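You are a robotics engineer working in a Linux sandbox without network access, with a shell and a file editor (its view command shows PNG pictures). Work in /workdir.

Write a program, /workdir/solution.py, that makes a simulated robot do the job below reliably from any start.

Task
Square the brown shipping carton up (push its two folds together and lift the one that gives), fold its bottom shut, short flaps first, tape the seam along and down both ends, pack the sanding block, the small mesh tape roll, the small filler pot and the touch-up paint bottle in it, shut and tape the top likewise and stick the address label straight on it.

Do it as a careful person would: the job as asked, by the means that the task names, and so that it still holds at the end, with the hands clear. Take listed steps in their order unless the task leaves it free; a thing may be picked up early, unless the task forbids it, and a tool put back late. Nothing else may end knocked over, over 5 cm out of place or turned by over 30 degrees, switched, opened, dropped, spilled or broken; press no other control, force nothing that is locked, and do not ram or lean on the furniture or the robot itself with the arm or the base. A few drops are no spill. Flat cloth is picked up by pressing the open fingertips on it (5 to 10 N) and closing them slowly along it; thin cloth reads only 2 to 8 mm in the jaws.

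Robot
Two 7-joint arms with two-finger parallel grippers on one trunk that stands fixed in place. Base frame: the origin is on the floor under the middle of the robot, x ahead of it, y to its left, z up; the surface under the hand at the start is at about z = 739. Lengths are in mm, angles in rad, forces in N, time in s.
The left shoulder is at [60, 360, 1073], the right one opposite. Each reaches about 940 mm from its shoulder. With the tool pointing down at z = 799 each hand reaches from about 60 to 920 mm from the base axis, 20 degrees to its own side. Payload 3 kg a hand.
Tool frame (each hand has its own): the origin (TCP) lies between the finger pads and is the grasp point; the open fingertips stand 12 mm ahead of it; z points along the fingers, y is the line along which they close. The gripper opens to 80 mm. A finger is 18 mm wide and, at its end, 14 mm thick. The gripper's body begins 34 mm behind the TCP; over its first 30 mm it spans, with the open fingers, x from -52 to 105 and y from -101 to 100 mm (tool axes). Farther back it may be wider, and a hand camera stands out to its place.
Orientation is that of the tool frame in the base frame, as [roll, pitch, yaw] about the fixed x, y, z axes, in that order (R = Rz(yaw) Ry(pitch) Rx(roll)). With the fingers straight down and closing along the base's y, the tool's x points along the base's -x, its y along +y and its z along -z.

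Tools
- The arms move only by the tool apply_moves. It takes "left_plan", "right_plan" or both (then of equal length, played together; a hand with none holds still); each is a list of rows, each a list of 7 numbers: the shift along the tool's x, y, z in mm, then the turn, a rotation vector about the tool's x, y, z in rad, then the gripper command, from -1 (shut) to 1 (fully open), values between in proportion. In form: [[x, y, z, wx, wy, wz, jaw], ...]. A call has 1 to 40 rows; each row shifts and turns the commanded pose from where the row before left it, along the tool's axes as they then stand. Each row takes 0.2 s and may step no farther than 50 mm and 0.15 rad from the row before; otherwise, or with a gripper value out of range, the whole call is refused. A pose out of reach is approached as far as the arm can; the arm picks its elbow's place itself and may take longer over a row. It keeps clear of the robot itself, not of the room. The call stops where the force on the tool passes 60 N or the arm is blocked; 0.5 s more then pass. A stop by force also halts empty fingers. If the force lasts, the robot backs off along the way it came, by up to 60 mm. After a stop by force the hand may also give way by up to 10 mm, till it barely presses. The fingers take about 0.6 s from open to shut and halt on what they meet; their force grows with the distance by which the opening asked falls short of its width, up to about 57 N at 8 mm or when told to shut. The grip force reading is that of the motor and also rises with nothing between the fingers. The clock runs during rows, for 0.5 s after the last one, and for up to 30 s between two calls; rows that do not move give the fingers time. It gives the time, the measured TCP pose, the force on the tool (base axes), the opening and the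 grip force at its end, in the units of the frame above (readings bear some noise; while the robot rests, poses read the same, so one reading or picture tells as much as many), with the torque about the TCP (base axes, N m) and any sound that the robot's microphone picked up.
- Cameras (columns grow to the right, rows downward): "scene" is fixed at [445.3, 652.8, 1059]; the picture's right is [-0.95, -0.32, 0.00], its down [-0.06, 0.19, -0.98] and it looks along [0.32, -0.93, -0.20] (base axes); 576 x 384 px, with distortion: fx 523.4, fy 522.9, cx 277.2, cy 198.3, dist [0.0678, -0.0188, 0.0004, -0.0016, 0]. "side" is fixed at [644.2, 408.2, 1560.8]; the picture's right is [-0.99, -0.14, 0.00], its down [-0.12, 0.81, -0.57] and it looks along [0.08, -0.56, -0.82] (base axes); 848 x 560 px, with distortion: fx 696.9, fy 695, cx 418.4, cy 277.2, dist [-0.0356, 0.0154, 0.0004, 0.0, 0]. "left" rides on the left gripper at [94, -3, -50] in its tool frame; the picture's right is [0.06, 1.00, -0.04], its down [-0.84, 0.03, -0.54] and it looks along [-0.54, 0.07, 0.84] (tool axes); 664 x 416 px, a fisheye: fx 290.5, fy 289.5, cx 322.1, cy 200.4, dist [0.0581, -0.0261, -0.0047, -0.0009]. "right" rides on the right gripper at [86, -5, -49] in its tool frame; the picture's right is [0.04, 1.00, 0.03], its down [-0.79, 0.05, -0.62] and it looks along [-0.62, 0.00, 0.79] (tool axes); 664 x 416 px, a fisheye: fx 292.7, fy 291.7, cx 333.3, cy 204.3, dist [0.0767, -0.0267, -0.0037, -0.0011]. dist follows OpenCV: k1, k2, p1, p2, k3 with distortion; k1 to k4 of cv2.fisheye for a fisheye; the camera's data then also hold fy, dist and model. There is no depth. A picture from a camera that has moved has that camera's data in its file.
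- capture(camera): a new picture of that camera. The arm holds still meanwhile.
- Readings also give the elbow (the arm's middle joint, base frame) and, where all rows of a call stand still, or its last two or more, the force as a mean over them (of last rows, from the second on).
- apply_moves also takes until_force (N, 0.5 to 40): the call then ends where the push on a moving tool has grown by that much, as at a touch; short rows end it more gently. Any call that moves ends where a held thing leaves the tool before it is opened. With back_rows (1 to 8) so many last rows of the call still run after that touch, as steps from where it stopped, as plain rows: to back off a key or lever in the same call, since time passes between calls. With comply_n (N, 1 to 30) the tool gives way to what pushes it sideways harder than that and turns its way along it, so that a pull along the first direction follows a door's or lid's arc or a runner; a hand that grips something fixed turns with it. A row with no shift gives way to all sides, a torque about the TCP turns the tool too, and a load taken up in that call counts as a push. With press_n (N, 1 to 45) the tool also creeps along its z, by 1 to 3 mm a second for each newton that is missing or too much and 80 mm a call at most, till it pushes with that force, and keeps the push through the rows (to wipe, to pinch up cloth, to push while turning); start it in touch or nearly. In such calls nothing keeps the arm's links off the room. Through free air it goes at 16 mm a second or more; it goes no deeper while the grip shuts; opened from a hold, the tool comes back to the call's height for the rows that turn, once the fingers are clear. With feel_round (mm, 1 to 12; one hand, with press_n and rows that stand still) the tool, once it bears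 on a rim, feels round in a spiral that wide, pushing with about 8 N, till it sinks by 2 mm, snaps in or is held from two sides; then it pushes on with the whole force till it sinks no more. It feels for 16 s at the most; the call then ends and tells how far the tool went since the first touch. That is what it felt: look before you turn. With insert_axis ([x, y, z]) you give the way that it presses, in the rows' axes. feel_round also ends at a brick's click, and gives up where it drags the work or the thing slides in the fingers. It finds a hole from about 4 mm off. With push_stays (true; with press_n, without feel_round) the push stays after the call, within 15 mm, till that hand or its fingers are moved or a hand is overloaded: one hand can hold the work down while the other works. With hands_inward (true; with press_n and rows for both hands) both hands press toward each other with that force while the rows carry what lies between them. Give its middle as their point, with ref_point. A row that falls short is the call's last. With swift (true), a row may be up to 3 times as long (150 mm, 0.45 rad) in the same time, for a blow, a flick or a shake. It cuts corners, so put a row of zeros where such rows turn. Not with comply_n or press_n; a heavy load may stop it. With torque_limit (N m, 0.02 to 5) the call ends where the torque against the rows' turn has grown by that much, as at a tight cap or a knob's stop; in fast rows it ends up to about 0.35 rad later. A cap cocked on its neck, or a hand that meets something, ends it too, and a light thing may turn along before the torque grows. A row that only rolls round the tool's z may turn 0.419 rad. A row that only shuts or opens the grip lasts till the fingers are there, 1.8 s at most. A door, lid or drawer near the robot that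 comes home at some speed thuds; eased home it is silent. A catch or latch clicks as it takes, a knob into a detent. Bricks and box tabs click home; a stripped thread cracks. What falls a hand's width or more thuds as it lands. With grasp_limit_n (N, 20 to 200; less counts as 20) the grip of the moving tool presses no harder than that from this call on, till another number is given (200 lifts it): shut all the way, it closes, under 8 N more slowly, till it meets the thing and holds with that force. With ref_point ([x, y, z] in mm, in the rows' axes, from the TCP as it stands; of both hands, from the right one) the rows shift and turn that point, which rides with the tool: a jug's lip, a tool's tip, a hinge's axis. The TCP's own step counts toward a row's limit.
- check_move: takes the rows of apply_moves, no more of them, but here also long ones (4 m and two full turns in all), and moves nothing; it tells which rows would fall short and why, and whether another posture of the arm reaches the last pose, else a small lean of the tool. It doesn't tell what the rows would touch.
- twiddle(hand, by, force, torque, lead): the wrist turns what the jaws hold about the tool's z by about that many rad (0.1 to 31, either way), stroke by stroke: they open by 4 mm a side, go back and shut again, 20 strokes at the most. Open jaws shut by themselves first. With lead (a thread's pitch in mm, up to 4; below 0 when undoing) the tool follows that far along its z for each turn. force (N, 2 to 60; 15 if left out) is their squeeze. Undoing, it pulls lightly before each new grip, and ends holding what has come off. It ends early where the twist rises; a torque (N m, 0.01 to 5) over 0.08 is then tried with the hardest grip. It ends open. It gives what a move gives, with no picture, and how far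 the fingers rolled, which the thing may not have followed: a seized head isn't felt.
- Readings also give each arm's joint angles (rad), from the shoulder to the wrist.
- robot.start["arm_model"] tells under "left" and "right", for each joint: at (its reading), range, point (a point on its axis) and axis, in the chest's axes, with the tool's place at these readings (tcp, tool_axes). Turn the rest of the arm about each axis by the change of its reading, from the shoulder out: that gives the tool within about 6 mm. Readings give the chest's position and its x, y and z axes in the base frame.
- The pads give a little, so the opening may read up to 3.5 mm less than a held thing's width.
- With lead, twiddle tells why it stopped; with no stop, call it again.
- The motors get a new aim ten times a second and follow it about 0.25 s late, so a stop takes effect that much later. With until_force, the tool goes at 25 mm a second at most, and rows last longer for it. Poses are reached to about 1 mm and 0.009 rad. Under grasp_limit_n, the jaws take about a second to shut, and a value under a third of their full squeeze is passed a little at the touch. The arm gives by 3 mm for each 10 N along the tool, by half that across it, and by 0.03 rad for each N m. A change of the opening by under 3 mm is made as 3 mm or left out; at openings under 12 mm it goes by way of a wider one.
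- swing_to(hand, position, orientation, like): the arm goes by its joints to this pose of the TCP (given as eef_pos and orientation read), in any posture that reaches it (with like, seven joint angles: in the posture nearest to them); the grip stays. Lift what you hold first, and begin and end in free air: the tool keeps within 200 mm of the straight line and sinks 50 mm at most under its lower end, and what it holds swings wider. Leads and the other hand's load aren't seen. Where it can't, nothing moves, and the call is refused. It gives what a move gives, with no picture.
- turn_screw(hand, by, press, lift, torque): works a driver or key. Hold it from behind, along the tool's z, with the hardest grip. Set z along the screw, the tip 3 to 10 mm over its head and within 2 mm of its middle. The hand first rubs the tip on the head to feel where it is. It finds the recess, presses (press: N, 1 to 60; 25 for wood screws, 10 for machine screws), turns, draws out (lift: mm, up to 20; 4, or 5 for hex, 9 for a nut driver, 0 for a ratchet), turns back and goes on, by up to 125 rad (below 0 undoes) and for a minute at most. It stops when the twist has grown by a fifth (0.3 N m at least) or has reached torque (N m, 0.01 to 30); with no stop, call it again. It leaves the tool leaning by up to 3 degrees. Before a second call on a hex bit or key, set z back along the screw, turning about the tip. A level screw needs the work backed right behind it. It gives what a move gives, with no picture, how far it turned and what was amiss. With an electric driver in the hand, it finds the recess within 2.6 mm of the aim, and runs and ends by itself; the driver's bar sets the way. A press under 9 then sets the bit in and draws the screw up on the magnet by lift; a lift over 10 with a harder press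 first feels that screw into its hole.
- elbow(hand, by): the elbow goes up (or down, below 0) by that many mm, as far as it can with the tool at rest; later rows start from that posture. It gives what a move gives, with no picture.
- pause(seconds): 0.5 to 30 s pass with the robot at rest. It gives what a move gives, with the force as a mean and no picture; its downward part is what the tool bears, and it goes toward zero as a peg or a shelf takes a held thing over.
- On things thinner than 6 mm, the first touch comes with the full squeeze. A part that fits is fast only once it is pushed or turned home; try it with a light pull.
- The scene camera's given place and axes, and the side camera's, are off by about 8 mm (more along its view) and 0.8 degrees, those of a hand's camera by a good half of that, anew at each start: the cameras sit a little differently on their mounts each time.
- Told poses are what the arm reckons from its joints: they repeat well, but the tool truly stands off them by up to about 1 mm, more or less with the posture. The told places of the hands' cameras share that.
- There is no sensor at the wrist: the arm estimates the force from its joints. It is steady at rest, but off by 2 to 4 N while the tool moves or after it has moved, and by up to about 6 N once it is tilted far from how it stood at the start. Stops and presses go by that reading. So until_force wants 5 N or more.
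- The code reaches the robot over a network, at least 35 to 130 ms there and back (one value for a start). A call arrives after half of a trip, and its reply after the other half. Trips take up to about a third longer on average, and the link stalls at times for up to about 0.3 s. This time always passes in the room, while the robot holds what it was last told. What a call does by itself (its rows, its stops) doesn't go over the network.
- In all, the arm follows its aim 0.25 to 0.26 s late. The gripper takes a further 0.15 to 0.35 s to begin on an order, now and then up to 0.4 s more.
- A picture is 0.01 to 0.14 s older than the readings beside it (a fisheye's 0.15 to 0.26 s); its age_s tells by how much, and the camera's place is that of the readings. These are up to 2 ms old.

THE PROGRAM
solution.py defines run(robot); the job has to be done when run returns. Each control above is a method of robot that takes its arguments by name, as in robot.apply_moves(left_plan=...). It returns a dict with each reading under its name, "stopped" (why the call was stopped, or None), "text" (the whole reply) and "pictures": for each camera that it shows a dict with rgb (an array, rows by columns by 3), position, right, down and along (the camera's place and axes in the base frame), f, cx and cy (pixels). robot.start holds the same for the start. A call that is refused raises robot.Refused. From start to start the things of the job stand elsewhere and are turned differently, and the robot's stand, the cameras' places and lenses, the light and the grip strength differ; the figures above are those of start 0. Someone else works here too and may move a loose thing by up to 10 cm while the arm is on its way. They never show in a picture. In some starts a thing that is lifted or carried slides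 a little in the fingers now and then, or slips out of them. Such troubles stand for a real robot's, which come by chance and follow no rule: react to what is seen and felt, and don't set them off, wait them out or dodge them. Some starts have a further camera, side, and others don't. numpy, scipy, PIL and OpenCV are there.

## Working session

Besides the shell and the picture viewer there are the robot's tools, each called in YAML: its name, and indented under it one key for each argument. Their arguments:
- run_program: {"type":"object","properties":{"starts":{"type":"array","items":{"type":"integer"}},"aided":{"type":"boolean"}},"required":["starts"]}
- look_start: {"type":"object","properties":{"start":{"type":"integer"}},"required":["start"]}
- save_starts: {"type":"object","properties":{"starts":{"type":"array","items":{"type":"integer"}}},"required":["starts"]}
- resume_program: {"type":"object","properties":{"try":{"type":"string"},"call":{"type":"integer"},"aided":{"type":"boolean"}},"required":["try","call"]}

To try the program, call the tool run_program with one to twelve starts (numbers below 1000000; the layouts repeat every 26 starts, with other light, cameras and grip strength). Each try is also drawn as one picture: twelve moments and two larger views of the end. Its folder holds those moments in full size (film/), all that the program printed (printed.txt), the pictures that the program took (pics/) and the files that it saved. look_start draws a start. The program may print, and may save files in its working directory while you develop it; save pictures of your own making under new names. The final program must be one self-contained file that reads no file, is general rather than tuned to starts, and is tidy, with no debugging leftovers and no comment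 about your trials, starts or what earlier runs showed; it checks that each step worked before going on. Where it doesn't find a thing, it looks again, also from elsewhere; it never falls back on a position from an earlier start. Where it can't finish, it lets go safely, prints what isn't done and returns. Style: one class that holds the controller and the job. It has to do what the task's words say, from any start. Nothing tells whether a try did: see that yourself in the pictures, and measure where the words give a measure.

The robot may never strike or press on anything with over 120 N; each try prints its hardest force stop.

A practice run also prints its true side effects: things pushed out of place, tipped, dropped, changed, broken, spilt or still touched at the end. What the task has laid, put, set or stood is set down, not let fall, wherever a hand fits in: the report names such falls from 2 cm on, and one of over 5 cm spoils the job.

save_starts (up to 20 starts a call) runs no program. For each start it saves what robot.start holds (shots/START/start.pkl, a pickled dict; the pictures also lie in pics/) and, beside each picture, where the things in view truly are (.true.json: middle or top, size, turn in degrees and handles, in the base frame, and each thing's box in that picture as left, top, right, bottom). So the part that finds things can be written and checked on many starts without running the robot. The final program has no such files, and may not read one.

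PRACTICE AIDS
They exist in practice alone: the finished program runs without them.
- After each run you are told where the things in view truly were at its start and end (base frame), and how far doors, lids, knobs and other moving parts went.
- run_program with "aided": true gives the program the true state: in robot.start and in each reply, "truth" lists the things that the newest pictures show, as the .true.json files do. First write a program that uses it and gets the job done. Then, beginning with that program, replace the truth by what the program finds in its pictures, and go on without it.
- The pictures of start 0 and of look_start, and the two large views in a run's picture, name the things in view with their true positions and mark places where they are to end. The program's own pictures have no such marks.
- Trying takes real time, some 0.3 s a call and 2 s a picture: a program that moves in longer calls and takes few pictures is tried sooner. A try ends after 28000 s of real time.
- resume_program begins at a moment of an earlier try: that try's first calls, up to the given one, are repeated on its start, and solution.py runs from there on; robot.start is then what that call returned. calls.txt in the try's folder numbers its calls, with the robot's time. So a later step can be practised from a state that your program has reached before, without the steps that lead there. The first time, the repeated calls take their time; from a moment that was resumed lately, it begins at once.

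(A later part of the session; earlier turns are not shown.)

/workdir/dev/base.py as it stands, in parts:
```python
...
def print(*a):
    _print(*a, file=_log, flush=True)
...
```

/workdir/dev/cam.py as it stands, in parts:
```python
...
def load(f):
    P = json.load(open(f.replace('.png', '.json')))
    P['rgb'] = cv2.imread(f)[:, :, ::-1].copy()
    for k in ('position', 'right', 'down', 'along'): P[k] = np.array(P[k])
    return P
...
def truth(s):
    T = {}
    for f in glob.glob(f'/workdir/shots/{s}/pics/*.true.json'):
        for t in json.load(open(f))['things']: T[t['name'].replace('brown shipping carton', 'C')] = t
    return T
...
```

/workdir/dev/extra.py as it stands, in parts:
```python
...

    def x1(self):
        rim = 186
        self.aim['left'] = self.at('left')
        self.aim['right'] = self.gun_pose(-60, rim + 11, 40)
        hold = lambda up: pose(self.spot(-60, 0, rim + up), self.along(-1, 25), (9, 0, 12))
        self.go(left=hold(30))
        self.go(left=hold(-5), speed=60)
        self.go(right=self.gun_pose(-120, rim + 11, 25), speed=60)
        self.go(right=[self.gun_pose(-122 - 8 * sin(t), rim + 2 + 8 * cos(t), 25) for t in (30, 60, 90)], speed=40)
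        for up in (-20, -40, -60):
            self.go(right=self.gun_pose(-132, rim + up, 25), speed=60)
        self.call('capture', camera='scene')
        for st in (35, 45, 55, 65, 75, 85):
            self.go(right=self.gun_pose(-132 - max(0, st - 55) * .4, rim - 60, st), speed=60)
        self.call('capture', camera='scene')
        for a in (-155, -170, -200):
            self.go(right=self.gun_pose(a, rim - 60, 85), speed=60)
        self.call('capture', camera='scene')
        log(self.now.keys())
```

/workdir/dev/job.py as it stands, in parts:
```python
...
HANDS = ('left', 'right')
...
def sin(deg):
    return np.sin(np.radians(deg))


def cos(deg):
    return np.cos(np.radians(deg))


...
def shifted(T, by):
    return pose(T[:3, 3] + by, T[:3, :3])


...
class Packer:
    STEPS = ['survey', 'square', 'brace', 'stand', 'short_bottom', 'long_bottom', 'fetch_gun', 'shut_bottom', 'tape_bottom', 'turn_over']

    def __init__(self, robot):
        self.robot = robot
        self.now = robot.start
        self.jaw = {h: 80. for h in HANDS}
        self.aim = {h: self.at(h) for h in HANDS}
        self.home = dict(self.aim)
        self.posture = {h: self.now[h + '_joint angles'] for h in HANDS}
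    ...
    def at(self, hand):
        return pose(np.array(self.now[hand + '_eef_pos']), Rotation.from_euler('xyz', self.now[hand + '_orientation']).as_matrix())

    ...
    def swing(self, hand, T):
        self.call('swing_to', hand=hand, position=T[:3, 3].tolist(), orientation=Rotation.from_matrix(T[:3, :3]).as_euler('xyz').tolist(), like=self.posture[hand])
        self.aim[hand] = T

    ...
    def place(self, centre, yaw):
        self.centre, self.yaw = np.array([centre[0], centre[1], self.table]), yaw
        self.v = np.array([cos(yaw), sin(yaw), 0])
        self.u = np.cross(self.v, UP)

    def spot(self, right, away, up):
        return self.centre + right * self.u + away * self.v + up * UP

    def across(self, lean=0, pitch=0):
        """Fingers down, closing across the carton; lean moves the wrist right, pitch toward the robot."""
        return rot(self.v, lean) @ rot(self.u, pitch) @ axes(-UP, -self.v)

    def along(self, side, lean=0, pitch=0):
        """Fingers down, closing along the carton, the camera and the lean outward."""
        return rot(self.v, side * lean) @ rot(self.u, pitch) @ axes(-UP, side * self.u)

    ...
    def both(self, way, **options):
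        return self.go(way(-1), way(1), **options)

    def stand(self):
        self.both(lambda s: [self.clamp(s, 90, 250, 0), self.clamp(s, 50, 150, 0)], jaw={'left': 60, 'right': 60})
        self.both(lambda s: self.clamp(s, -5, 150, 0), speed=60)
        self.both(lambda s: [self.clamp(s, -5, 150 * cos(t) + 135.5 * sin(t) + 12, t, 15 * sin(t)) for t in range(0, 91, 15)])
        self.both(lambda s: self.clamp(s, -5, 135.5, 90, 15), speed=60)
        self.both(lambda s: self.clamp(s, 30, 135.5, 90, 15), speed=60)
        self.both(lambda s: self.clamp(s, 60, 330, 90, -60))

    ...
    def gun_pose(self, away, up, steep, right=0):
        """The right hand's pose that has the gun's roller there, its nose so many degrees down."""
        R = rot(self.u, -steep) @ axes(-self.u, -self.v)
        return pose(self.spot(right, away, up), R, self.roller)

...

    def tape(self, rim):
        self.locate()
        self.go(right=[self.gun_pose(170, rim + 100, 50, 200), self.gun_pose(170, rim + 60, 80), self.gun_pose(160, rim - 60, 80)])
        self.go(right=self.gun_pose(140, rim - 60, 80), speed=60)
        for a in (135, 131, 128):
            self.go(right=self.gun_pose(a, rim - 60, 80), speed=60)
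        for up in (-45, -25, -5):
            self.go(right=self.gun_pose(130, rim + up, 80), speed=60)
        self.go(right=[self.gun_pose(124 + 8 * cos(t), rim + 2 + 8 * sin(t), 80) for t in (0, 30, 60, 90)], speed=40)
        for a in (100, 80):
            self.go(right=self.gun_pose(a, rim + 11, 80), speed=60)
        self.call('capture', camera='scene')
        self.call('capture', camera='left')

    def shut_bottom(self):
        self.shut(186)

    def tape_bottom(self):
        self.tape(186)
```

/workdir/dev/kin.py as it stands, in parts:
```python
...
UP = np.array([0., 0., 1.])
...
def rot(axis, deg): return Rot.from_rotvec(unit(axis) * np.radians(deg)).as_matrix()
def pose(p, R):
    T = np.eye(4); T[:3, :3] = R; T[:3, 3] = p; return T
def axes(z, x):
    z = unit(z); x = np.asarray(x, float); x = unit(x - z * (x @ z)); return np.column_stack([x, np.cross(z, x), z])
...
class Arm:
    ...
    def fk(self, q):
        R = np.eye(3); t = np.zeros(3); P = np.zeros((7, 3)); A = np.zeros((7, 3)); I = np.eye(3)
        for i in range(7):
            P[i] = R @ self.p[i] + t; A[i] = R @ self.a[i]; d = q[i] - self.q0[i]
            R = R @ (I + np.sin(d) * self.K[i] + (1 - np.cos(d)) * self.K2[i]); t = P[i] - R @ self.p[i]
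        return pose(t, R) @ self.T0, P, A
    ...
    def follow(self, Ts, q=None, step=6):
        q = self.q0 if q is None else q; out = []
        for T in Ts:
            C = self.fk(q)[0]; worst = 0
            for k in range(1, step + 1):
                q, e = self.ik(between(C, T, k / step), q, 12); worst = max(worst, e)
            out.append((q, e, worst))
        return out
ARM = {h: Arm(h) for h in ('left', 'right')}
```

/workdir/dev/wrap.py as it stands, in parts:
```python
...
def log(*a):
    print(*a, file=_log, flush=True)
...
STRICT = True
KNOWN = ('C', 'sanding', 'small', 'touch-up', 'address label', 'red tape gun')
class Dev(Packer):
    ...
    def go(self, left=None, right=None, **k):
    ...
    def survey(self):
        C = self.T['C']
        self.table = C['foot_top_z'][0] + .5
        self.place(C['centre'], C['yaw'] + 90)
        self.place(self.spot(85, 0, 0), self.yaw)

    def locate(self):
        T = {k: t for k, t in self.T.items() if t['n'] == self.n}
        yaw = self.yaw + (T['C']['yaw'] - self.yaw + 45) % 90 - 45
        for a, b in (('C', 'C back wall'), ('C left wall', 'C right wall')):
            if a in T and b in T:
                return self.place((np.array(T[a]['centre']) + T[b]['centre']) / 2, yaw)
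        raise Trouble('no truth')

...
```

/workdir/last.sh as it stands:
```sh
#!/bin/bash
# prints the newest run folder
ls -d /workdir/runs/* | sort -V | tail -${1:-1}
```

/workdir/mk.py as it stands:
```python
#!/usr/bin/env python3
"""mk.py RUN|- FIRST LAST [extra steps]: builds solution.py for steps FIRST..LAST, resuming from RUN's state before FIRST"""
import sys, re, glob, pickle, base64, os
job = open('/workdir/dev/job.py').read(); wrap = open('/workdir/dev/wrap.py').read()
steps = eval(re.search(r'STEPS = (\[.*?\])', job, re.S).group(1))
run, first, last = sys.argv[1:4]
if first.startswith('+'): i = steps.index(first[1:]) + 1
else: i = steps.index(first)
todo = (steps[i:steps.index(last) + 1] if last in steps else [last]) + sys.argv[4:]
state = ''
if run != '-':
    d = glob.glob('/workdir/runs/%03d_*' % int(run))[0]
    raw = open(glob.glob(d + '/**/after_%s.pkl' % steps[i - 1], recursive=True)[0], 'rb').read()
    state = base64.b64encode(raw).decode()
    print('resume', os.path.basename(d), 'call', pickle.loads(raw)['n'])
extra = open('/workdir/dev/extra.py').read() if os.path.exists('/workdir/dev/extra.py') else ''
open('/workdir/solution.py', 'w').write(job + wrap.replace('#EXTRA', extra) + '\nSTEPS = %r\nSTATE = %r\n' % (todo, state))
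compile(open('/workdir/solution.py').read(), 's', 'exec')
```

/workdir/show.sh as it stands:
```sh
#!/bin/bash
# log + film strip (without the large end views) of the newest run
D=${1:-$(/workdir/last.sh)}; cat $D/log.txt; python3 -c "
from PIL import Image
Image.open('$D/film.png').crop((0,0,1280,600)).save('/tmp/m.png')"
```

View /tmp/m.png

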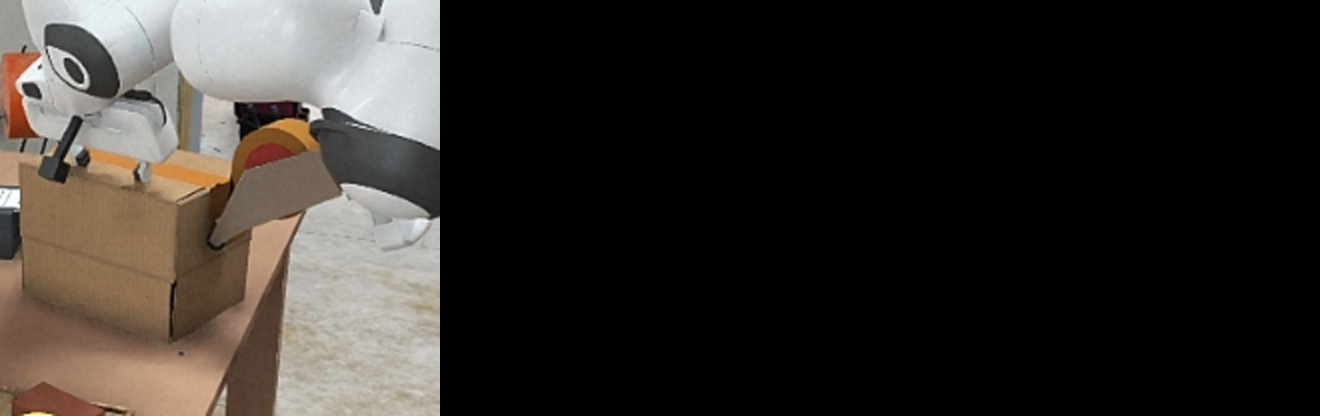

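```bash
cd /workdir
cat > /tmp/k.py <<'E'
import sys; sys.path.insert(0,'/workdir/dev')
from kin import *
import cam
for s in range(13):
    T=cam.truth(s); C=T['C']; yaw=C['yaw']+90
    v=rot(UP,yaw)@[1,0,0]; u=np.cross(v,UP); c=np.array(C['centre'])+85*u
    f=lambda k:('%4d,%4d'%((T[k]['centre']-c)@u,(T[k]['centre']-c)@v)) if k in T else '         '
    print('%2d'%s,c[:2].round(),'%3d'%yaw,'| label',f('address label'),'%4d'%(T['address label']['yaw']+90) if 'address label' in T else '    ',T.get('address label',{}).get('centre',[0,0])[:2],'|',' '.join(f(k) for k in('sanding block','small mesh tape roll','small filler pot','touch-up paint bottle')),'| gun',f('red tape gun'))
for c,yaw in (((660,-130),0),((660,-130),-15),((660,-130),-25),((690,-50),-10),((630,-250),-15),((650,-250),-5),((650,-220),-30)):
    v=rot(UP,yaw)@[1,0,0]; u=np.cross(v,UP)
    for h,side in (('left',-1),('right',1)):
        def cl(t,up,out=0):
            sl=90-22*np.sin(np.radians(t))
            R=rot(u,-t)@axes(v*np.cos(np.radians(sl))-side*u*np.sin(np.radians(sl)),-v)
            return pose(np.array([*c,738])+side*u*(101+out)+up*UP,R)
        o=ARM[h].follow([cl(0,300,60),cl(-90,250,60),cl(-90,150),cl(-45,200),cl(0,200),cl(45,200),cl(90,70)])
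        print(c,yaw,h,[int(e) for q,e,w in o],o[2][0],o[-1][0])
E
python3 /tmp/k.py
```

```text
 0 [ 647. -232.] -27 | label   66, 254  -11 [844.0, -407.0] | -261, -94 -378,  15 -343,-113 -312,  44 | gun  295, 164
 1 [ 611. -275.] -12 | label  146, 244  -12 [820.0, -469.0] | -309,   3 -399, -18 -398, 155 -323, 137 | gun          
 2 [ 682. -265.]  11 | label  125, 189  -17 [892.0, -353.0] | -379,  90 -408, 233 -478, 116 -316, 218 | gun          
 3 [695. -82.] -16 | label  120, 241  -19 [894.0, -264.0] | -439,  18 -359,  59 -308, -37 -363, -90 | gun          
 4 [ 660. -191.] -19 | label   47, 284    0 [914.0, -329.0] | -365,  41 -380,-117 -285,-115 -284,  57 | gun          
 5 [ 682. -155.] -16 | label   73, 237    1 [890.0, -291.0] | -345,  -1 -298, -77 -446,-100 -482, -19 | gun          
 6 [ 660. -187.] -11 | label   92, 250  -18 [888.0, -326.0] | -432, 101 -382, -55 -312, -22 -348, 129 | gun          
 7 [ 731. -121.]  10 | label  139, 203   13 [955.0, -223.0] | -363, -20 -434,  98 -349,  96 -457, -39 | gun          
 8 [ 645. -158.] -17 | label   34, 260    4 [884.0, -267.0] | -370, -69 -447, -92 -494,  48 -406,  50 | gun  275, 143
 9 [ 648. -192.] -24 | label   15, 247  -17 [868.0, -306.0] | -374, -43 -494, -56 -506,-149 -378,-115 | gun  284, 168
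10 [685. -97.]  -9 | label   77, 267    0 [937.0, -215.0] | -320, 142 -421,  26 -434, 105 -326,  37 | gun  283,  84
11 [ 689. -247.] -41 | label   -8, 227  -14 [867.0, -390.0] | -254,-205 -354, -96 -322,-214 -279, -67 | gun          
12 [690. -30.]   3 | label  172, 229   -2 [929.0, -190.0] | -421, 188 -336, 214 -338,  56 -448,  38 | gun          
(660, -130) 0 left [0, 0, 0, 0, 0, 0, 0] [ 0.35  0.71  0.04  1.72  1.58  1.01 -2.36] [0.26 0.89 0.16 1.63 1.55 0.95 0.68]
(660, -130) 0 right [0, 0, 0, 0, 0, 0, 0] [-0.03  0.61 -0.05  1.88  1.3   1.33 -2.47] [-0.01  0.79 -0.07  1.8   1.35  1.31  0.57]
(660, -130) -15 left [0, 0, 0, 0, 0, 0, 0] [ 0.28  0.89  0.08  1.41  1.27  1.23 -2.23] [0.33 1.05 0.01 1.31 1.34 1.25 0.83]
(660, -130) -15 right [0, 0, 0, 0, 0, 0, 0] [ 0.07  0.46 -0.11  2.14  1.59  1.16 -2.55] [-0.06  0.66  0.03  2.05  1.6   1.11  0.47]
(660, -130) -25 left [0, 0, 0, 40, 0, 0, 0] [ 0.27  1.07  0.08  1.09  1.12  1.43 -2.14] [ 0.33  1.25 -0.03  0.95  1.21  1.45  0.94]
(660, -130) -25 right [0, 0, 0, 0, 0, 0, 0] [ 0.16  0.38 -0.15  2.27  1.81  1.07 -2.61] [-0.09  0.59  0.1   2.18  1.82  1.01  0.37]
(690, -50) -10 left [0, 0, 0, 0, 0, 0, 0] [ 0.19  0.84  0.03  1.49  1.29  1.27 -2.28] [ 0.22  1.01 -0.01  1.4   1.34  1.27  0.78]
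(690, -50) -10 right [0, 0, 0, 0, 0, 0, 0] [ 0.14  0.58 -0.03  1.94  1.57  1.11 -2.46] [0.03 0.76 0.08 1.86 1.57 1.06 0.57]
(630, -250) -15 left [0, 0, 0, 0, 0, 0, 0] [ 0.43  0.96  0.13  1.29  1.32  1.08 -2.15] [0.48 1.13 0.07 1.18 1.38 1.1  0.92]
(630, -250) -15 right [0, 0, 0, 0, 0, 0, 0] [-0.11  0.45 -0.19  2.17  1.4   1.32 -2.59] [-0.18  0.64 -0.1   2.09  1.43  1.28  0.43]
(650, -250) -5 left [0, 0, 0, 0, 0, 0, 0] [ 0.46  0.89  0.12  1.42  1.49  0.93 -2.21] [0.43 1.06 0.17 1.32 1.49 0.9  0.85]
(650, -250) -5 right [0, 0, 0, 0, 0, 0, 0] [-0.18  0.59 -0.12  1.92  1.23  1.42 -2.52] [-0.16  0.77 -0.14  1.84  1.28  1.4   0.52]
(650, -220) -30 left [162, 94, 73, 365, 134, 0, 177] [ 0.23  1.56  0.93  0.5   0.23  1.44 -1.77] [0.29 1.69 0.82 0.5  0.33 1.46 1.29]
(650, -220) -30 right [0, 0, 0, 0, 0, 0, 0] [ 0.06  0.34 -0.23  2.35  1.75  1.13 -2.64] [-0.18  0.55  0.01  2.26  1.78  1.09  0.35]
```

```bash
cd /workdir
python3 - <<'E'
s=open('dev/job.py').read()
s=s.replace("'tape_bottom', 'turn_over']","'tape_bottom', 'return_gun', 'turn_over', 'pack']")
a=s.index("    def tape(self, rim):"); b=s.index("    def shut_bottom")
s=s[:a]+'''    def tape(self, rim):
        def steady(up):
            return pose(self.spot(-60, 0, rim + up), self.along(-1, 25), (9, 0, 12))
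        self.locate()
        self.go(right=[self.gun_pose(170, rim + 100, 50, 200), self.gun_pose(160, rim + 60, 80), self.gun_pose(152, rim - 62, 80)])
        way = [self.gun_pose(128, rim - 62, 80), self.gun_pose(130, rim - 5, 80)]
        way += [self.gun_pose(124 + 8 * cos(t), rim + 2 + 8 * sin(t), 80) for t in (0, 30, 60, 90)]
        self.go(right=way + [self.gun_pose(80, rim + 11, 80)], speed=50)
        self.go(left=[shifted(self.aim['left'], 20 * UP), shifted(steady(20), -60 * self.u)])
        self.go(right=[self.gun_pose(30, rim + 11, 70), self.gun_pose(-70, rim + 10, 40)], speed=80)
        self.go(left=steady(20))
        self.go(left=steady(-5), speed=60)
        way = [self.gun_pose(-122 - 8 * sin(t), rim + 2 + 8 * cos(t), 25) for t in (0, 30, 60, 90)]
        self.go(right=way + [self.gun_pose(-131, rim - 78, 25)], speed=50)
        for steep in range(43, 63, 3):
            self.go(right=[self.gun_pose(-131, rim - 78, t) for t in range(steep - 15 * (steep == 43), steep + 1, 5)], speed=80)
            if 'snap' in self.now['text']:
                break
        self.go(right=self.gun_pose(-175, rim - 78, steep), speed=80)
        self.go([steady(30), shifted(steady(120), -150 * self.u)], [self.gun_pose(-175, rim + 40, 45, 100), self.gun_pose(0, rim + 100, 20, 250)])

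    def return_gun(self):
        self.go(right=[shifted(self.gun_rest, 200 * UP), shifted(self.gun_rest, 25 * UP)])
        self.go(right=self.gun_rest, speed=50)
        self.go(jaw={'right': 55}, wait=3)
        self.go(right=shifted(self.gun_rest, 250 * UP))

    def turn_over(self):
        def clamp(side, out, up, turned):
            slant = np.interp(turned, [0, 70, 110, 180], [-42, -10, 10, 24])
            R = rot(self.u, 90 - turned) @ axes(self.v * sin(slant) - side * self.u * cos(slant), -self.v)
            return pose(self.spot(side * (89 + out + 9 * abs(sin(slant))), 0, up), R, (0, 0, 12))
        self.both(lambda s: pose(self.spot(s * 200, -50, 350), self.across(s * 25)), jaw={'left': 70, 'right': 70})
        self.locate()
        self.both(lambda s: [clamp(s, 60, 300, 0), clamp(s, 20, 122, 0)])
        self.both(lambda s: clamp(s, -5, 122, 0), speed=60)
        self.both(lambda s: clamp(s, -5, 150, 0))
        self.place(self.site, -10)
        self.both(lambda s: [clamp(s, -5, np.interp(t, [0, 30, 90, 150, 180], [160, 195, 195, 150, 100]), t) for t in range(0, 181, 15)])
        self.both(lambda s: clamp(s, -5, 66, 180), speed=60)
        self.both(lambda s: clamp(s, 20, 70, 180), speed=60)
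        self.both(lambda s: clamp(s, 50, 280, 180))

'''+s[b:]
s=s.replace('''        self.both(lambda s: [self.clamp(s, -5, 150 * cos(t)''','''        self.both(lambda s: self.clamp(s, -5, 165, 0))
        self.place(self.site, -10)
        self.both(lambda s: [self.clamp(s, -5, 150 * cos(t)''')
open('dev/job.py','w').write(s)
s=open('dev/wrap.py').read()
s=s.replace("        self.place(self.spot(85, 0, 0), self.yaw)\n","        self.place(self.spot(85, 0, 0), self.yaw)\n        self.site = self.centre\n")
open('dev/wrap.py','w').write(s)
E
./mk.py - survey turn_over; python3 - <<'E'
import sys; sys.path.insert(0,'/workdir/dev')
from cam import *
for s in range(13):
    T=truth(s)
    print(s,[(T[k]['size'],T[k]['tilt']) for k in ('sanding block','small mesh tape roll','small filler pot','touch-up paint bottle')])
E
```

```text
0 [([55.0, 95.0, 24.0], 0), ([60.0, 60.0, 51.0], 0), ([60.0, 60.0, 53.0], 0), ([50.0, 50.0, 64.0], 0)]
1 [([55.0, 96.0, 25.0], 0), ([55.0, 55.0, 47.0], 0), ([57.0, 57.0, 55.0], 0), ([49.0, 49.0, 67.0], 0)]
2 [([56.0, 96.0, 26.0], 0), ([55.0, 55.0, 50.0], 0), ([55.0, 55.0, 51.0], 0), ([49.0, 49.0, 64.0], 0)]
3 [([54.0, 93.0, 25.0], 0), ([57.0, 57.0, 45.0], 0), ([60.0, 60.0, 56.0], 0), ([49.0, 49.0, 62.0], 0)]
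4 [([48.0, 84.0, 27.0], 0), ([56.0, 56.0, 48.0], 0), ([60.0, 60.0, 54.0], 0), ([51.0, 51.0, 59.0], 0)]
5 [([50.0, 86.0, 24.0], 0), ([54.0, 54.0, 46.0], 0), ([52.0, 52.0, 53.0], 0), ([50.0, 50.0, 61.0], 0)]
6 [([55.0, 95.0, 25.0], 0), ([59.0, 59.0, 49.0], 0), ([60.0, 60.0, 56.0], 0), ([52.0, 52.0, 58.0], 0)]
7 [([49.0, 85.0, 27.0], 0), ([57.0, 57.0, 45.0], 0), ([53.0, 53.0, 56.0], 0), ([49.0, 49.0, 59.0], 0)]
8 [([52.0, 90.0, 25.0], 0), ([55.0, 55.0, 46.0], 0), ([56.0, 56.0, 51.0], 0), ([48.0, 48.0, 66.0], 0)]
9 [([50.0, 86.0, 27.0], 0), ([56.0, 56.0, 49.0], 0), ([59.0, 59.0, 52.0], 0), ([50.0, 50.0, 64.0], 0)]
10 [([54.0, 94.0, 25.0], 0), ([53.0, 53.0, 49.0], 0), ([52.0, 52.0, 55.0], 0), ([51.0, 51.0, 63.0], 0)]
11 [([54.0, 93.0, 25.0], 0), ([57.0, 57.0, 45.0], 0), ([57.0, 57.0, 53.0], 0), ([45.0, 45.0, 67.0], 0)]
12 [([49.0, 84.0, 26.0], 0), ([59.0, 59.0, 46.0], 0), ([60.0, 60.0, 48.0], 0), ([50.0, 50.0, 60.0], 0)]
```

run_program:
  starts: [8]
  aided: true

```text
start 8: the program ran to its end; ended at 54 s after 22 calls; force stops 0; side effects: none; picture: runs/030_start8/film.png
truly, at the start (base frame, mm): brown shipping carton middle [670.0, -77.0, 737.0], turned -107.0 degrees; sanding block middle [687.0, 216.0, 754.0], turned 61.0 degrees; brown shipping carton inside top [628.0, -64.0, 824.0], turned -107.0 degrees; small mesh tape roll middle [688.0, 297.0, 765.0], turned -178.0 degrees; small filler pot middle [836.0, 300.0, 767.0], turned -134.0 degrees; touch-up paint bottle middle [812.0, 216.0, 775.0], turned 78.0 degrees; address label middle [884.0, -267.0, 810.0], turned -86.0 degrees; brown shipping carton back bottom flap middle [530.0, -211.0, 747.0], turned to 0.0 degrees (shut 90.0, open 0.0); touch-up goods board middle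 [763.0, 259.0, 741.0], turned -96.0 degrees; brown shipping carton back wall middle [620.0, -239.0, 747.0], turned to 178.0 degrees (shut 90.0, open 0.0); brown shipping carton left bottom flap middle [595.0, -17.0, 744.0], turned to 0.0 degrees (shut 90.0, open 0.0); brown shipping carton back top flap middle [710.0, -267.0, 747.0], turned to 0.0 degrees (shut 90.0, open 0.0); brown shipping carton front bottom flap middle [581.0, -49.0, 737.0], turned to 0.0 degrees (shut 90.0, open 0.0); brown shipping carton left wall middle [681.0, -43.0, 744.0], turned to 2.0 degrees (shut 90.0, open 0.0); brown shipping carton front top flap middle [760.0, -105.0, 737.0], turned to 0.0 degrees (shut 90.0, open 0.0); red tape gun middle [702.0, -464.0, 764.0], turned -39.0 degrees
truly, at the end (base frame, mm): brown shipping carton middle [705.0, -82.0, 872.0], turned 170.0 degrees; sanding block middle [687.0, 216.0, 754.0], turned 61.0 degrees; brown shipping carton inside top [689.0, -167.0, 916.0], turned 170.0 degrees; small mesh tape roll middle [688.0, 297.0, 765.0], turned -178.0 degrees; small filler pot middle [836.0, 300.0, 767.0], turned -134.0 degrees; touch-up paint bottle middle [812.0, 216.0, 775.0], turned 78.0 degrees; address label middle [884.0, -267.0, 810.0], turned -86.0 degrees; brown shipping carton left bottom flap middle [766.0, -176.0, 948.0], turned to 46.9 degrees (shut 90.0, open 0.0); brown shipping carton back bottom flap middle [647.0, -245.0, 966.0], turned to 0.2 degrees (shut 90.0, open 0.0); brown shipping carton right bottom flap middle [556.0, -141.0, 962.0], turned to 0.1 degrees (shut 90.0, open 0.0); brown shipping carton front bottom flap middle [706.0, -77.0, 965.0], turned to -7.0 degrees (shut 90.0, open 0.0); brown shipping carton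 left wall middle [796.0, -186.0, 872.0], turned to 80.8 degrees (shut 90.0, open 0.0); brown shipping carton right wall middle [556.0, -141.0, 872.0], turned to 80.8 degrees (shut 90.0, open 0.0); brown shipping carton back wall middle [647.0, -246.0, 872.0], turned to 99.2 degrees (shut 90.0, open 0.0); brown shipping carton left top flap middle [796.0, -186.0, 782.0], turned to 0.0 degrees (shut 90.0, open 0.0); brown shipping carton right top flap middle [557.0, -141.0, 782.0], turned to 0.9 degrees (shut 90.0, open 0.0)
truly, parts that move: brown shipping carton back bottom flap turns from 90 (shut) to 0 (open) degrees: 0 at the start, 0 to 0.2 on the way, 0.2 at the end; brown shipping carton back wall turns from 90 (shut) to 0 (open) degrees: 178 at the start, 89.9 to 178 on the way, 99.2 at the end; brown shipping carton left bottom flap turns from 90 (shut) to 0 (open) degrees: 0 at the start, 0 to 95.1 on the way, 46.9 at the end; brown shipping carton back top flap turns from 90 (shut) to 0 (open) degrees: 0 at the start, 0 to 0.6 on the way, 0.6 at the end; brown shipping carton front bottom flap turns from 90 (shut) to 0 (open) degrees: 0 at the start, -9.2 to 0 on the way, -7 at the end; brown shipping carton left wall turns from 90 (shut) to 0 (open) degrees: 2 at the start, 2 to 90.1 on the way, 80.8 at the end; brown shipping carton front top flap turns from 90 (shut) to 0 (open) degrees: 0 at the start, -0.3 to 0 on the way, -0.3 at the end; brown shipping carton left top flap turns from 90 (shut) to 0 (open) degrees: 0 at the start, 0 to 0 on the way, 0 at the end
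```

```bash
cd /workdir; ./show.sh | sed -n '/== stand/,$p' | cut -c1-200 | sed 's/ gun .* gap/ gap/'
```

```text
== stand t=30
14 stand:182 L 0,-2,-1 R 0,2,-3 | c=-13,2,123 yaw-1 tilt84 th84 b:47//-4/0 t:0//0/0   
15 stand:183 L -9,-2,2 R 10,0,-2 | c=0,2,124 yaw-1 tilt90 th90 b:47//-1/0 t:0//0/0   
16 stand:184 L -10,-2,-1 R 9,-1,-7 | c=-1,3,136 yaw-34 tilt90 th90 b:47//-1/0 t:0//0/0   
17 stand:186 L -7,-3,-1 R 6,0,-3 | c=0,32,136 yaw0 tilt90 th79 b:47//-9/0 t:0//0/1   
18 stand:187 L -7,-1,0 R 7,1,-2 | c=-1,32,136 yaw0 tilt90 th79 b:47//-9/0 t:0//0/1   
19 stand:188 L 0,-2,0 R 0,-1,-2 | c=0,31,136 yaw0 tilt90 th81 b:47//-7/0 t:0//0/1   
20 stand:189 L -1,-2,-1 R 0,1,-2 | c=0,31,136 yaw0 tilt90 th81 b:47//-7/0 t:0//0/1   
== short_bottom t=46
21 fold_short:205 L 1,-2,-1 R 0,0,-2 | c=0,31,136 yaw0 tilt90 th81 b:47//-7/0 t:0//0/1   
22 fold_short:207 L 0,0,-1 R -2,1,-1 | c=0,0,136 yaw0 tilt90 th81 b:47//-7/0 t:0//0/1 {'name': 'label feeder', 'centre': [910.0, -265.0, 773.0], 'size': [120.0, 118.0, 75.0], 'yaw': -86.0, 'tilt': 0, 
      left hand out of reach, approached as far as the arm can: row 12 (row 12: the arm would meet the other arm; short by 3.0 mm and 0.017 rad) left joints allow a turn about the tool's z of: [3.84, 
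TROUBLE strict
```

```bash
cd /workdir && sed -i "s/KNOWN = ('C',/KNOWN = ('C', 'label feeder',/" dev/wrap.py && python3 - <<'E'
s=open('dev/extra.py').read()
s=s[:s.index('    def x1')]+'''    def x1(self):
        global STRICT
        STRICT = False
        rng = np.random.default_rng(0); out = []
        self.place((640, -130), -10)
        for i in range(45):
            for h in HANDS:
                try: self.swing(h, self.home[h])
                except Exception: Packer.go(self, **{h: self.home[h]})
            def ori(s): return rot(UP, s * rng.uniform(-10, 30)) @ rot(self.v, s * rng.uniform(0, 30)) @ rot(self.u, rng.uniform(0, 50)) @ rot(UP, s * rng.uniform(0, 90)) @ self.across()
            R = pose(self.spot(rng.uniform(0, 60), rng.uniform(-120, 80), rng.uniform(250, 330)), ori(1))
            Packer.go(self, right=R, left=pose(self.spot(-350, -100, 300), self.across()))
            out.append((False, self.now['left_joint angles'], self.now['right_joint angles']))
            L = pose(self.spot(-300, rng.uniform(-200, 0), rng.uniform(250, 330)), ori(-1))
            Packer.go(self, left=L)
            Packer.go(self, left=shifted(L, 380 * self.u), speed=120)
            out.append(('other arm' in self.now['text'], self.now['left_joint angles'], self.now['right_joint angles']))
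            self.aim['left'] = self.at('left')
            Packer.go(self, left=L)
        pickle.dump(out, open('probe.pkl', 'wb')); log(sum(o[0] for o in out))
'''
open('dev/extra.py','w').write(s)
E
./mk.py - survey survey x1
```

```text
(no output)
```

run_program:
  starts: [8]
  aided: true

```text
start 8: the program ran to its end; ended at 730 s after 270 calls; force stops 12, the hardest at 93 N; side effects: none; picture: runs/031_start8/film.png
truly, at the start (base frame, mm): brown shipping carton middle [670.0, -77.0, 737.0], turned -107.0 degrees; sanding block middle [687.0, 216.0, 754.0], turned 61.0 degrees; brown shipping carton inside top [628.0, -64.0, 824.0], turned -107.0 degrees; small mesh tape roll middle [688.0, 297.0, 765.0], turned -178.0 degrees; small filler pot middle [836.0, 300.0, 767.0], turned -134.0 degrees; touch-up paint bottle middle [812.0, 216.0, 775.0], turned 78.0 degrees; address label middle [884.0, -267.0, 810.0], turned -86.0 degrees; brown shipping carton back bottom flap middle [530.0, -211.0, 747.0], turned to 0.0 degrees (shut 90.0, open 0.0); touch-up goods board middle [763.0, 259.0, 741.0], turned -96.0 degrees; brown shipping carton back wall middle [620.0, -239.0, 747.0], turned to 178.0 degrees (shut 90.0, open 0.0); brown shipping carton left bottom flap middle [595.0, -17.0, 744.0], turned to 0.0 degrees (shut 90.0, open 0.0); brown shipping carton back top flap middle [710.0, -267.0, 747.0], turned to 0.0 degrees (shut 90.0, open 0.0); brown shipping carton front bottom flap middle [581.0, -49.0, 737.0], turned to 0.0 degrees (shut 90.0, open 0.0); brown shipping carton left wall middle [681.0, -43.0, 744.0], turned to 2.0 degrees (shut 90.0, open 0.0); brown shipping carton front top flap middle [760.0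, -105.0, 737.0], turned to 0.0 degrees (shut 90.0, open 0.0); red tape gun middle [702.0, -464.0, 764.0], turned -39.0 degrees
truly, at the end (base frame, mm): brown shipping carton middle [670.0, -77.0, 737.0], turned -107.0 degrees; sanding block middle [687.0, 216.0, 754.0], turned 61.0 degrees; brown shipping carton inside top [628.0, -64.0, 824.0], turned -107.0 degrees; small mesh tape roll middle [688.0, 297.0, 765.0], turned -178.0 degrees; small filler pot middle [836.0, 300.0, 767.0], turned -134.0 degrees; touch-up paint bottle middle [812.0, 216.0, 775.0], turned 78.0 degrees; address label middle [884.0, -267.0, 810.0], turned -86.0 degrees; brown shipping carton back bottom flap middle [530.0, -211.0, 747.0], turned to 0.0 degrees (shut 90.0, open 0.0); brown shipping carton back wall middle [620.0, -239.0, 747.0], turned to 178.0 degrees (shut 90.0, open 0.0); brown shipping carton front bottom flap middle [581.0, -49.0, 737.0], turned to 0.0 degrees (shut 90.0, open 0.0); brown shipping carton left bottom flap middle [595.0, -17.0, 744.0], turned to 0.0 degrees (shut 90.0, open 0.0); brown shipping carton left wall middle [681.0, -43.0, 744.0], turned to 2.0 degrees (shut 90.0, open 0.0); brown shipping carton back top flap middle [710.0, -267.0, 747.0], turned to 0.0 degrees (shut 90.0, open 0.0); brown shipping carton front top flap middle [760.0, -105.0, 737.0], turned to 0.0 degrees (shut 90.0, open 0.0); brown shipping carton left top flap middle [767.0, -70.0, 744.0], turned to 0.0 degrees (shut 90.0, open 0.0); touch-up goods board middle [763.0, 259.0, 741.0], turned -96.0 degrees
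truly, parts that move: brown shipping carton back bottom flap turns from 90 (shut) to 0 (open) degrees: 0 at the start, 0 to 0 on the way, 0 at the end; brown shipping carton back wall turns from 90 (shut) to 0 (open) degrees: 178 at the start, 178 to 178 on the way, 178 at the end; brown shipping carton left bottom flap turns from 90 (shut) to 0 (open) degrees: 0 at the start, 0 to 0 on the way, 0 at the end; brown shipping carton back top flap turns from 90 (shut) to 0 (open) degrees: 0 at the start, 0 to 0 on the way, 0 at the end; brown shipping carton front bottom flap turns from 90 (shut) to 0 (open) degrees: 0 at the start, 0 to 0 on the way, 0 at the end; brown shipping carton left wall turns from 90 (shut) to 0 (open) degrees: 2 at the start, 2 to 2 on the way, 2 at the end; brown shipping carton front top flap turns from 90 (shut) to 0 (open) degrees: 0 at the start, 0 to 0 on the way, 0 at the end; brown shipping carton left top flap turns from 90 (shut) to 0 (open) degrees: 0 at the start, 0 to 0 on the way, 0 at the end
```

```bash
cd /workdir; tail -3 $(./last.sh)/log.txt | cut -c1-200; python3 - <<'E'
import sys; sys.path.insert(0,'/workdir/dev')
from kin import *
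A=ARM['left']; print(A.lim.T); print(A.q0); print(A.p); print(A.a); print(A.T0)
E
```

```text
265 swing L 0,0,-1 R -1,0,-1 | c=27,10,6 yaw-7 tilt0 th2 b:0//0/0 t:0//0/0   
266 swing L 0,0,-2 R -1,2,-2 | c=27,10,6 yaw-7 tilt0 th2 b:0//0/0 t://0/0   
40
[[-2.86 -1.73 -2.86  0.1  -2.86 -0.58 -3.65]
 [ 2.86  1.73  2.86  3.04  2.86  3.12  2.08]]
[ 0.26 -0.2   0.1   2.34  0.02  1.01  0.35]
[[  60.   360.  1073. ]
 [  60.   360.  1073. ]
 [  -1.9  376.6 1382.4]
 [  73.6  347.7 1399.1]
 [ 419.4  219.8 1263.8]
 [ 419.4  219.8 1263.8]
 [ 502.   189.7 1156.8]]
[[ 0.    0.   -1.  ]
 [ 0.26  0.97  0.  ]
 [ 0.2  -0.05 -0.98]
 [ 0.35  0.94  0.02]
 [-0.79  0.29  0.53]
 [ 0.34  0.94 -0.  ]
 [ 0.    0.    1.  ]]
[[  -1.     0.    -0.   502. ]
 [   0.     1.    -0.   189.7]
 [   0.    -0.    -1.  1056.8]
 [   0.     0.     0.     1. ]]
```

```bash
cd /workdir && cat > dev/body.py <<'E'
import numpy as np
from kin import *
def seg(a,b,n=8): return a+(b-a)*np.linspace(0,1,n)[:,None]
NAMES=['upper','elbow','fore','wrist','l6','l7','palm','cam','fing']
def parts(h,q,gap=80):
    T,P,A=ARM[h].fk(np.array(q)); R=T[:3,:3]; t=T[:3,3]; f=lambda *x:t+R@np.array(x,float)
    return [seg(P[0],P[2]),seg(P[3]-50*A[3],P[3]+50*A[3],4),seg(P[4]+384*A[4],P[4],14),seg(P[4]-20*A[5],P[4]+80*A[5],4),seg(P[4],f(0,0,-207),4),seg(f(0,0,-235),f(0,0,-115),6),
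      seg(f(0,-72,-62),f(0,72,-62),8),seg(f(90,0,-55),f(40,0,-110),5),np.r_[seg(f(0,gap/2+7,3),f(0,gap/2+15,-30),3),seg(f(0,-gap/2-7,3),f(0,-gap/2-15,-30),3)]]
def dists(ql,qr):
    L,R=parts('left',ql),parts('right',qr)
    return np.array([[np.linalg.norm(a[:,None]-b[None],axis=2).min() for b in R] for a in L])
E
cat > /tmp/k.py <<'E'
import sys; sys.path.insert(0,'/workdir/dev')
from body import *
o=pickle.load(open('/workdir/runs/031_start8/probe.pkl','rb'))
r=np.array([60,60,55,55,50,48,32,20,10])
for hit,a,b in o:
    if hit:
        D=dists(a,b)-r[:,None]-r[None]; k=np.argsort(D.ravel())[:2]
        print(' '.join('%s-%s %d'%(NAMES[i//9],NAMES[i%9],D.ravel()[i]) for i in k),end=' | ')
E
python3 /tmp/k.py
```

```text
fing-fore -31 fing-palm -6 | wrist-wrist 6 palm-wrist 7 | palm-palm 8 fing-palm 17 | palm-palm 34 l7-l7 37 | palm-palm 32 l7-palm 42 | fing-fore 5 palm-fing 10 | palm-wrist 19 l7-wrist 22 | l7-l6 -3 l7-l7 -2 | fing-fore -1 l7-wrist 2 | l7-wrist 0 l6-wrist 5 | fing-fore -26 palm-fore -18 | palm-palm -1 fing-palm 0 | palm-palm 18 l7-palm 37 | palm-fing 0 fing-fore 4 | fing-l7 0 palm-l7 3 | fing-fore -22 palm-palm -3 | fing-palm -3 palm-palm 0 | palm-palm 3 palm-fing 24 | l7-wrist -3 l6-wrist 2 | fing-fore -39 palm-fore -34 | palm-wrist -10 l7-wrist 19 | palm-palm -7 fing-fore 4 | palm-palm -6 l7-palm 0 | fing-fore -20 palm-fore -10 | palm-palm 17 palm-wrist 28 | palm-palm 3 palm-fing 5 | fing-palm 1 palm-palm 4 | fing-fore -48 palm-fore -26 | palm-fore -6 fing-fore -5 | l7-wrist 1 palm-palm 2 | fing-wrist 24 palm-wrist 25 | palm-wrist 10 l7-wrist 28 | palm-palm -5 l7-wrist 0 | palm-fore -17 palm-palm -12 | palm-wrist -4 l7-wrist 1 | fing-palm 6 fing-l7 22 | fing-fore 0 palm-fore 5 | l7-wrist 0 palm-palm 3 | l7-wrist -4 l6-wrist -1 | palm-palm -3 fing-fore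 0 | 
```

```bash
cd /workdir
cat > /tmp/k.py <<'E'
import sys; sys.path.insert(0,'/workdir/dev')
from body import *
o=pickle.load(open('/workdir/runs/031_start8/probe.pkl','rb'))
for hit,a,b in o[1:24:2]:
    print(np.array(a),ARM['left'].fk(np.array(a))[1][3].round(),np.array(b),ARM['right'].fk(np.array(b))[1][3].round())
E
python3 /tmp/k.py | sed 's/  */ /g'
```

```text
[ 0.45 0.74 0.37 1.17 0.18 1.28 -1.38] [ 290. 217. 1255.] [-0.18 0.02 0.45 2.36 -2.26 0.18 2.06] [ 145. -339. 1388.]
[ 1.1 0.24 -0.12 2.22 0.2 0.06 -0.18] [ 139. 225. 1360.] [ 0.11 0.26 0.21 2.02 0.35 0.62 -0.83] [ 215. -325. 1358.]
[ 1.72 0.77 -0.96 1.79 0.78 0.19 -1.15] [ 88. 98. 1266.] [ 0.07 0.23 0.14 1.98 0.49 0.6 -0.42] [ 210. -338. 1362.]
[ 1.41 0.29 -0.51 1.89 2.57 -0.31 -1.96] [ 126. 210. 1356.] [ 0.18 0.11 0.17 2.23 0.11 0.43 -1.18] [ 171. -325. 1378.]
[ 0.04 0.04 0.76 2.32 -0.71 0.41 0.88] [ 129. 300. 1387.] [-0.7 -0.28 0.88 2.65 -1.13 -0.16 1.38] [ 72. -287. 1391.]
[ 0.48 0.15 0.27 2.16 -0.13 0.21 -0.97] [ 162. 281. 1373.] [ 0.26 -0.21 0.08 2.54 -0.35 0.26 -0.69] [ 73. -349. 1399.]
[ 0.16 0.39 0.57 1.96 -0.32 0.2 -1.21] [ 236. 287. 1338.] [ 0.55 -0.1 -0.25 2.55 0.37 -0.07 -0.59] [ 113. -352. 1395.]
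[ 0.87 0.45 -0.16 1.78 -0.34 0.19 -0.65] [ 206. 208. 1322.] [ 0.46 -0.22 -0.24 2.43 0.69 0.87 -1.91] [ 76. -374. 1399.]
[ 0.26 -0.03 0.55 2.4 -0.32 0.19 -0.27] [ 108. 303. 1391.] [ 0.21 0.07 0.12 2.38 -0.24 0.04 -0.69] [ 161. -328. 1382.]
[ 0.51 0.24 0.28 1.97 0.04 0.81 -0.31] [ 183. 265. 1361.] [ 0.31 0.31 -0.07 2. -1.84 0.1 1.38] [ 229. -312. 1349.]
[ 0.57 0.24 0.17 2.01 -0.13 0.31 -0.67] [ 181. 265. 1361.] [ 0.25 0.02 0.07 2.24 0.11 0.49 -1.07] [ 143. -332. 1388.]
[ 0.51 0.05 0.34 2.32 0.12 0.38 -0.37] [ 128. 291. 1385.] [ 0.34 -0.04 0.07 2.37 0.21 0.27 -0.68] [ 122. -332. 1392.]
```

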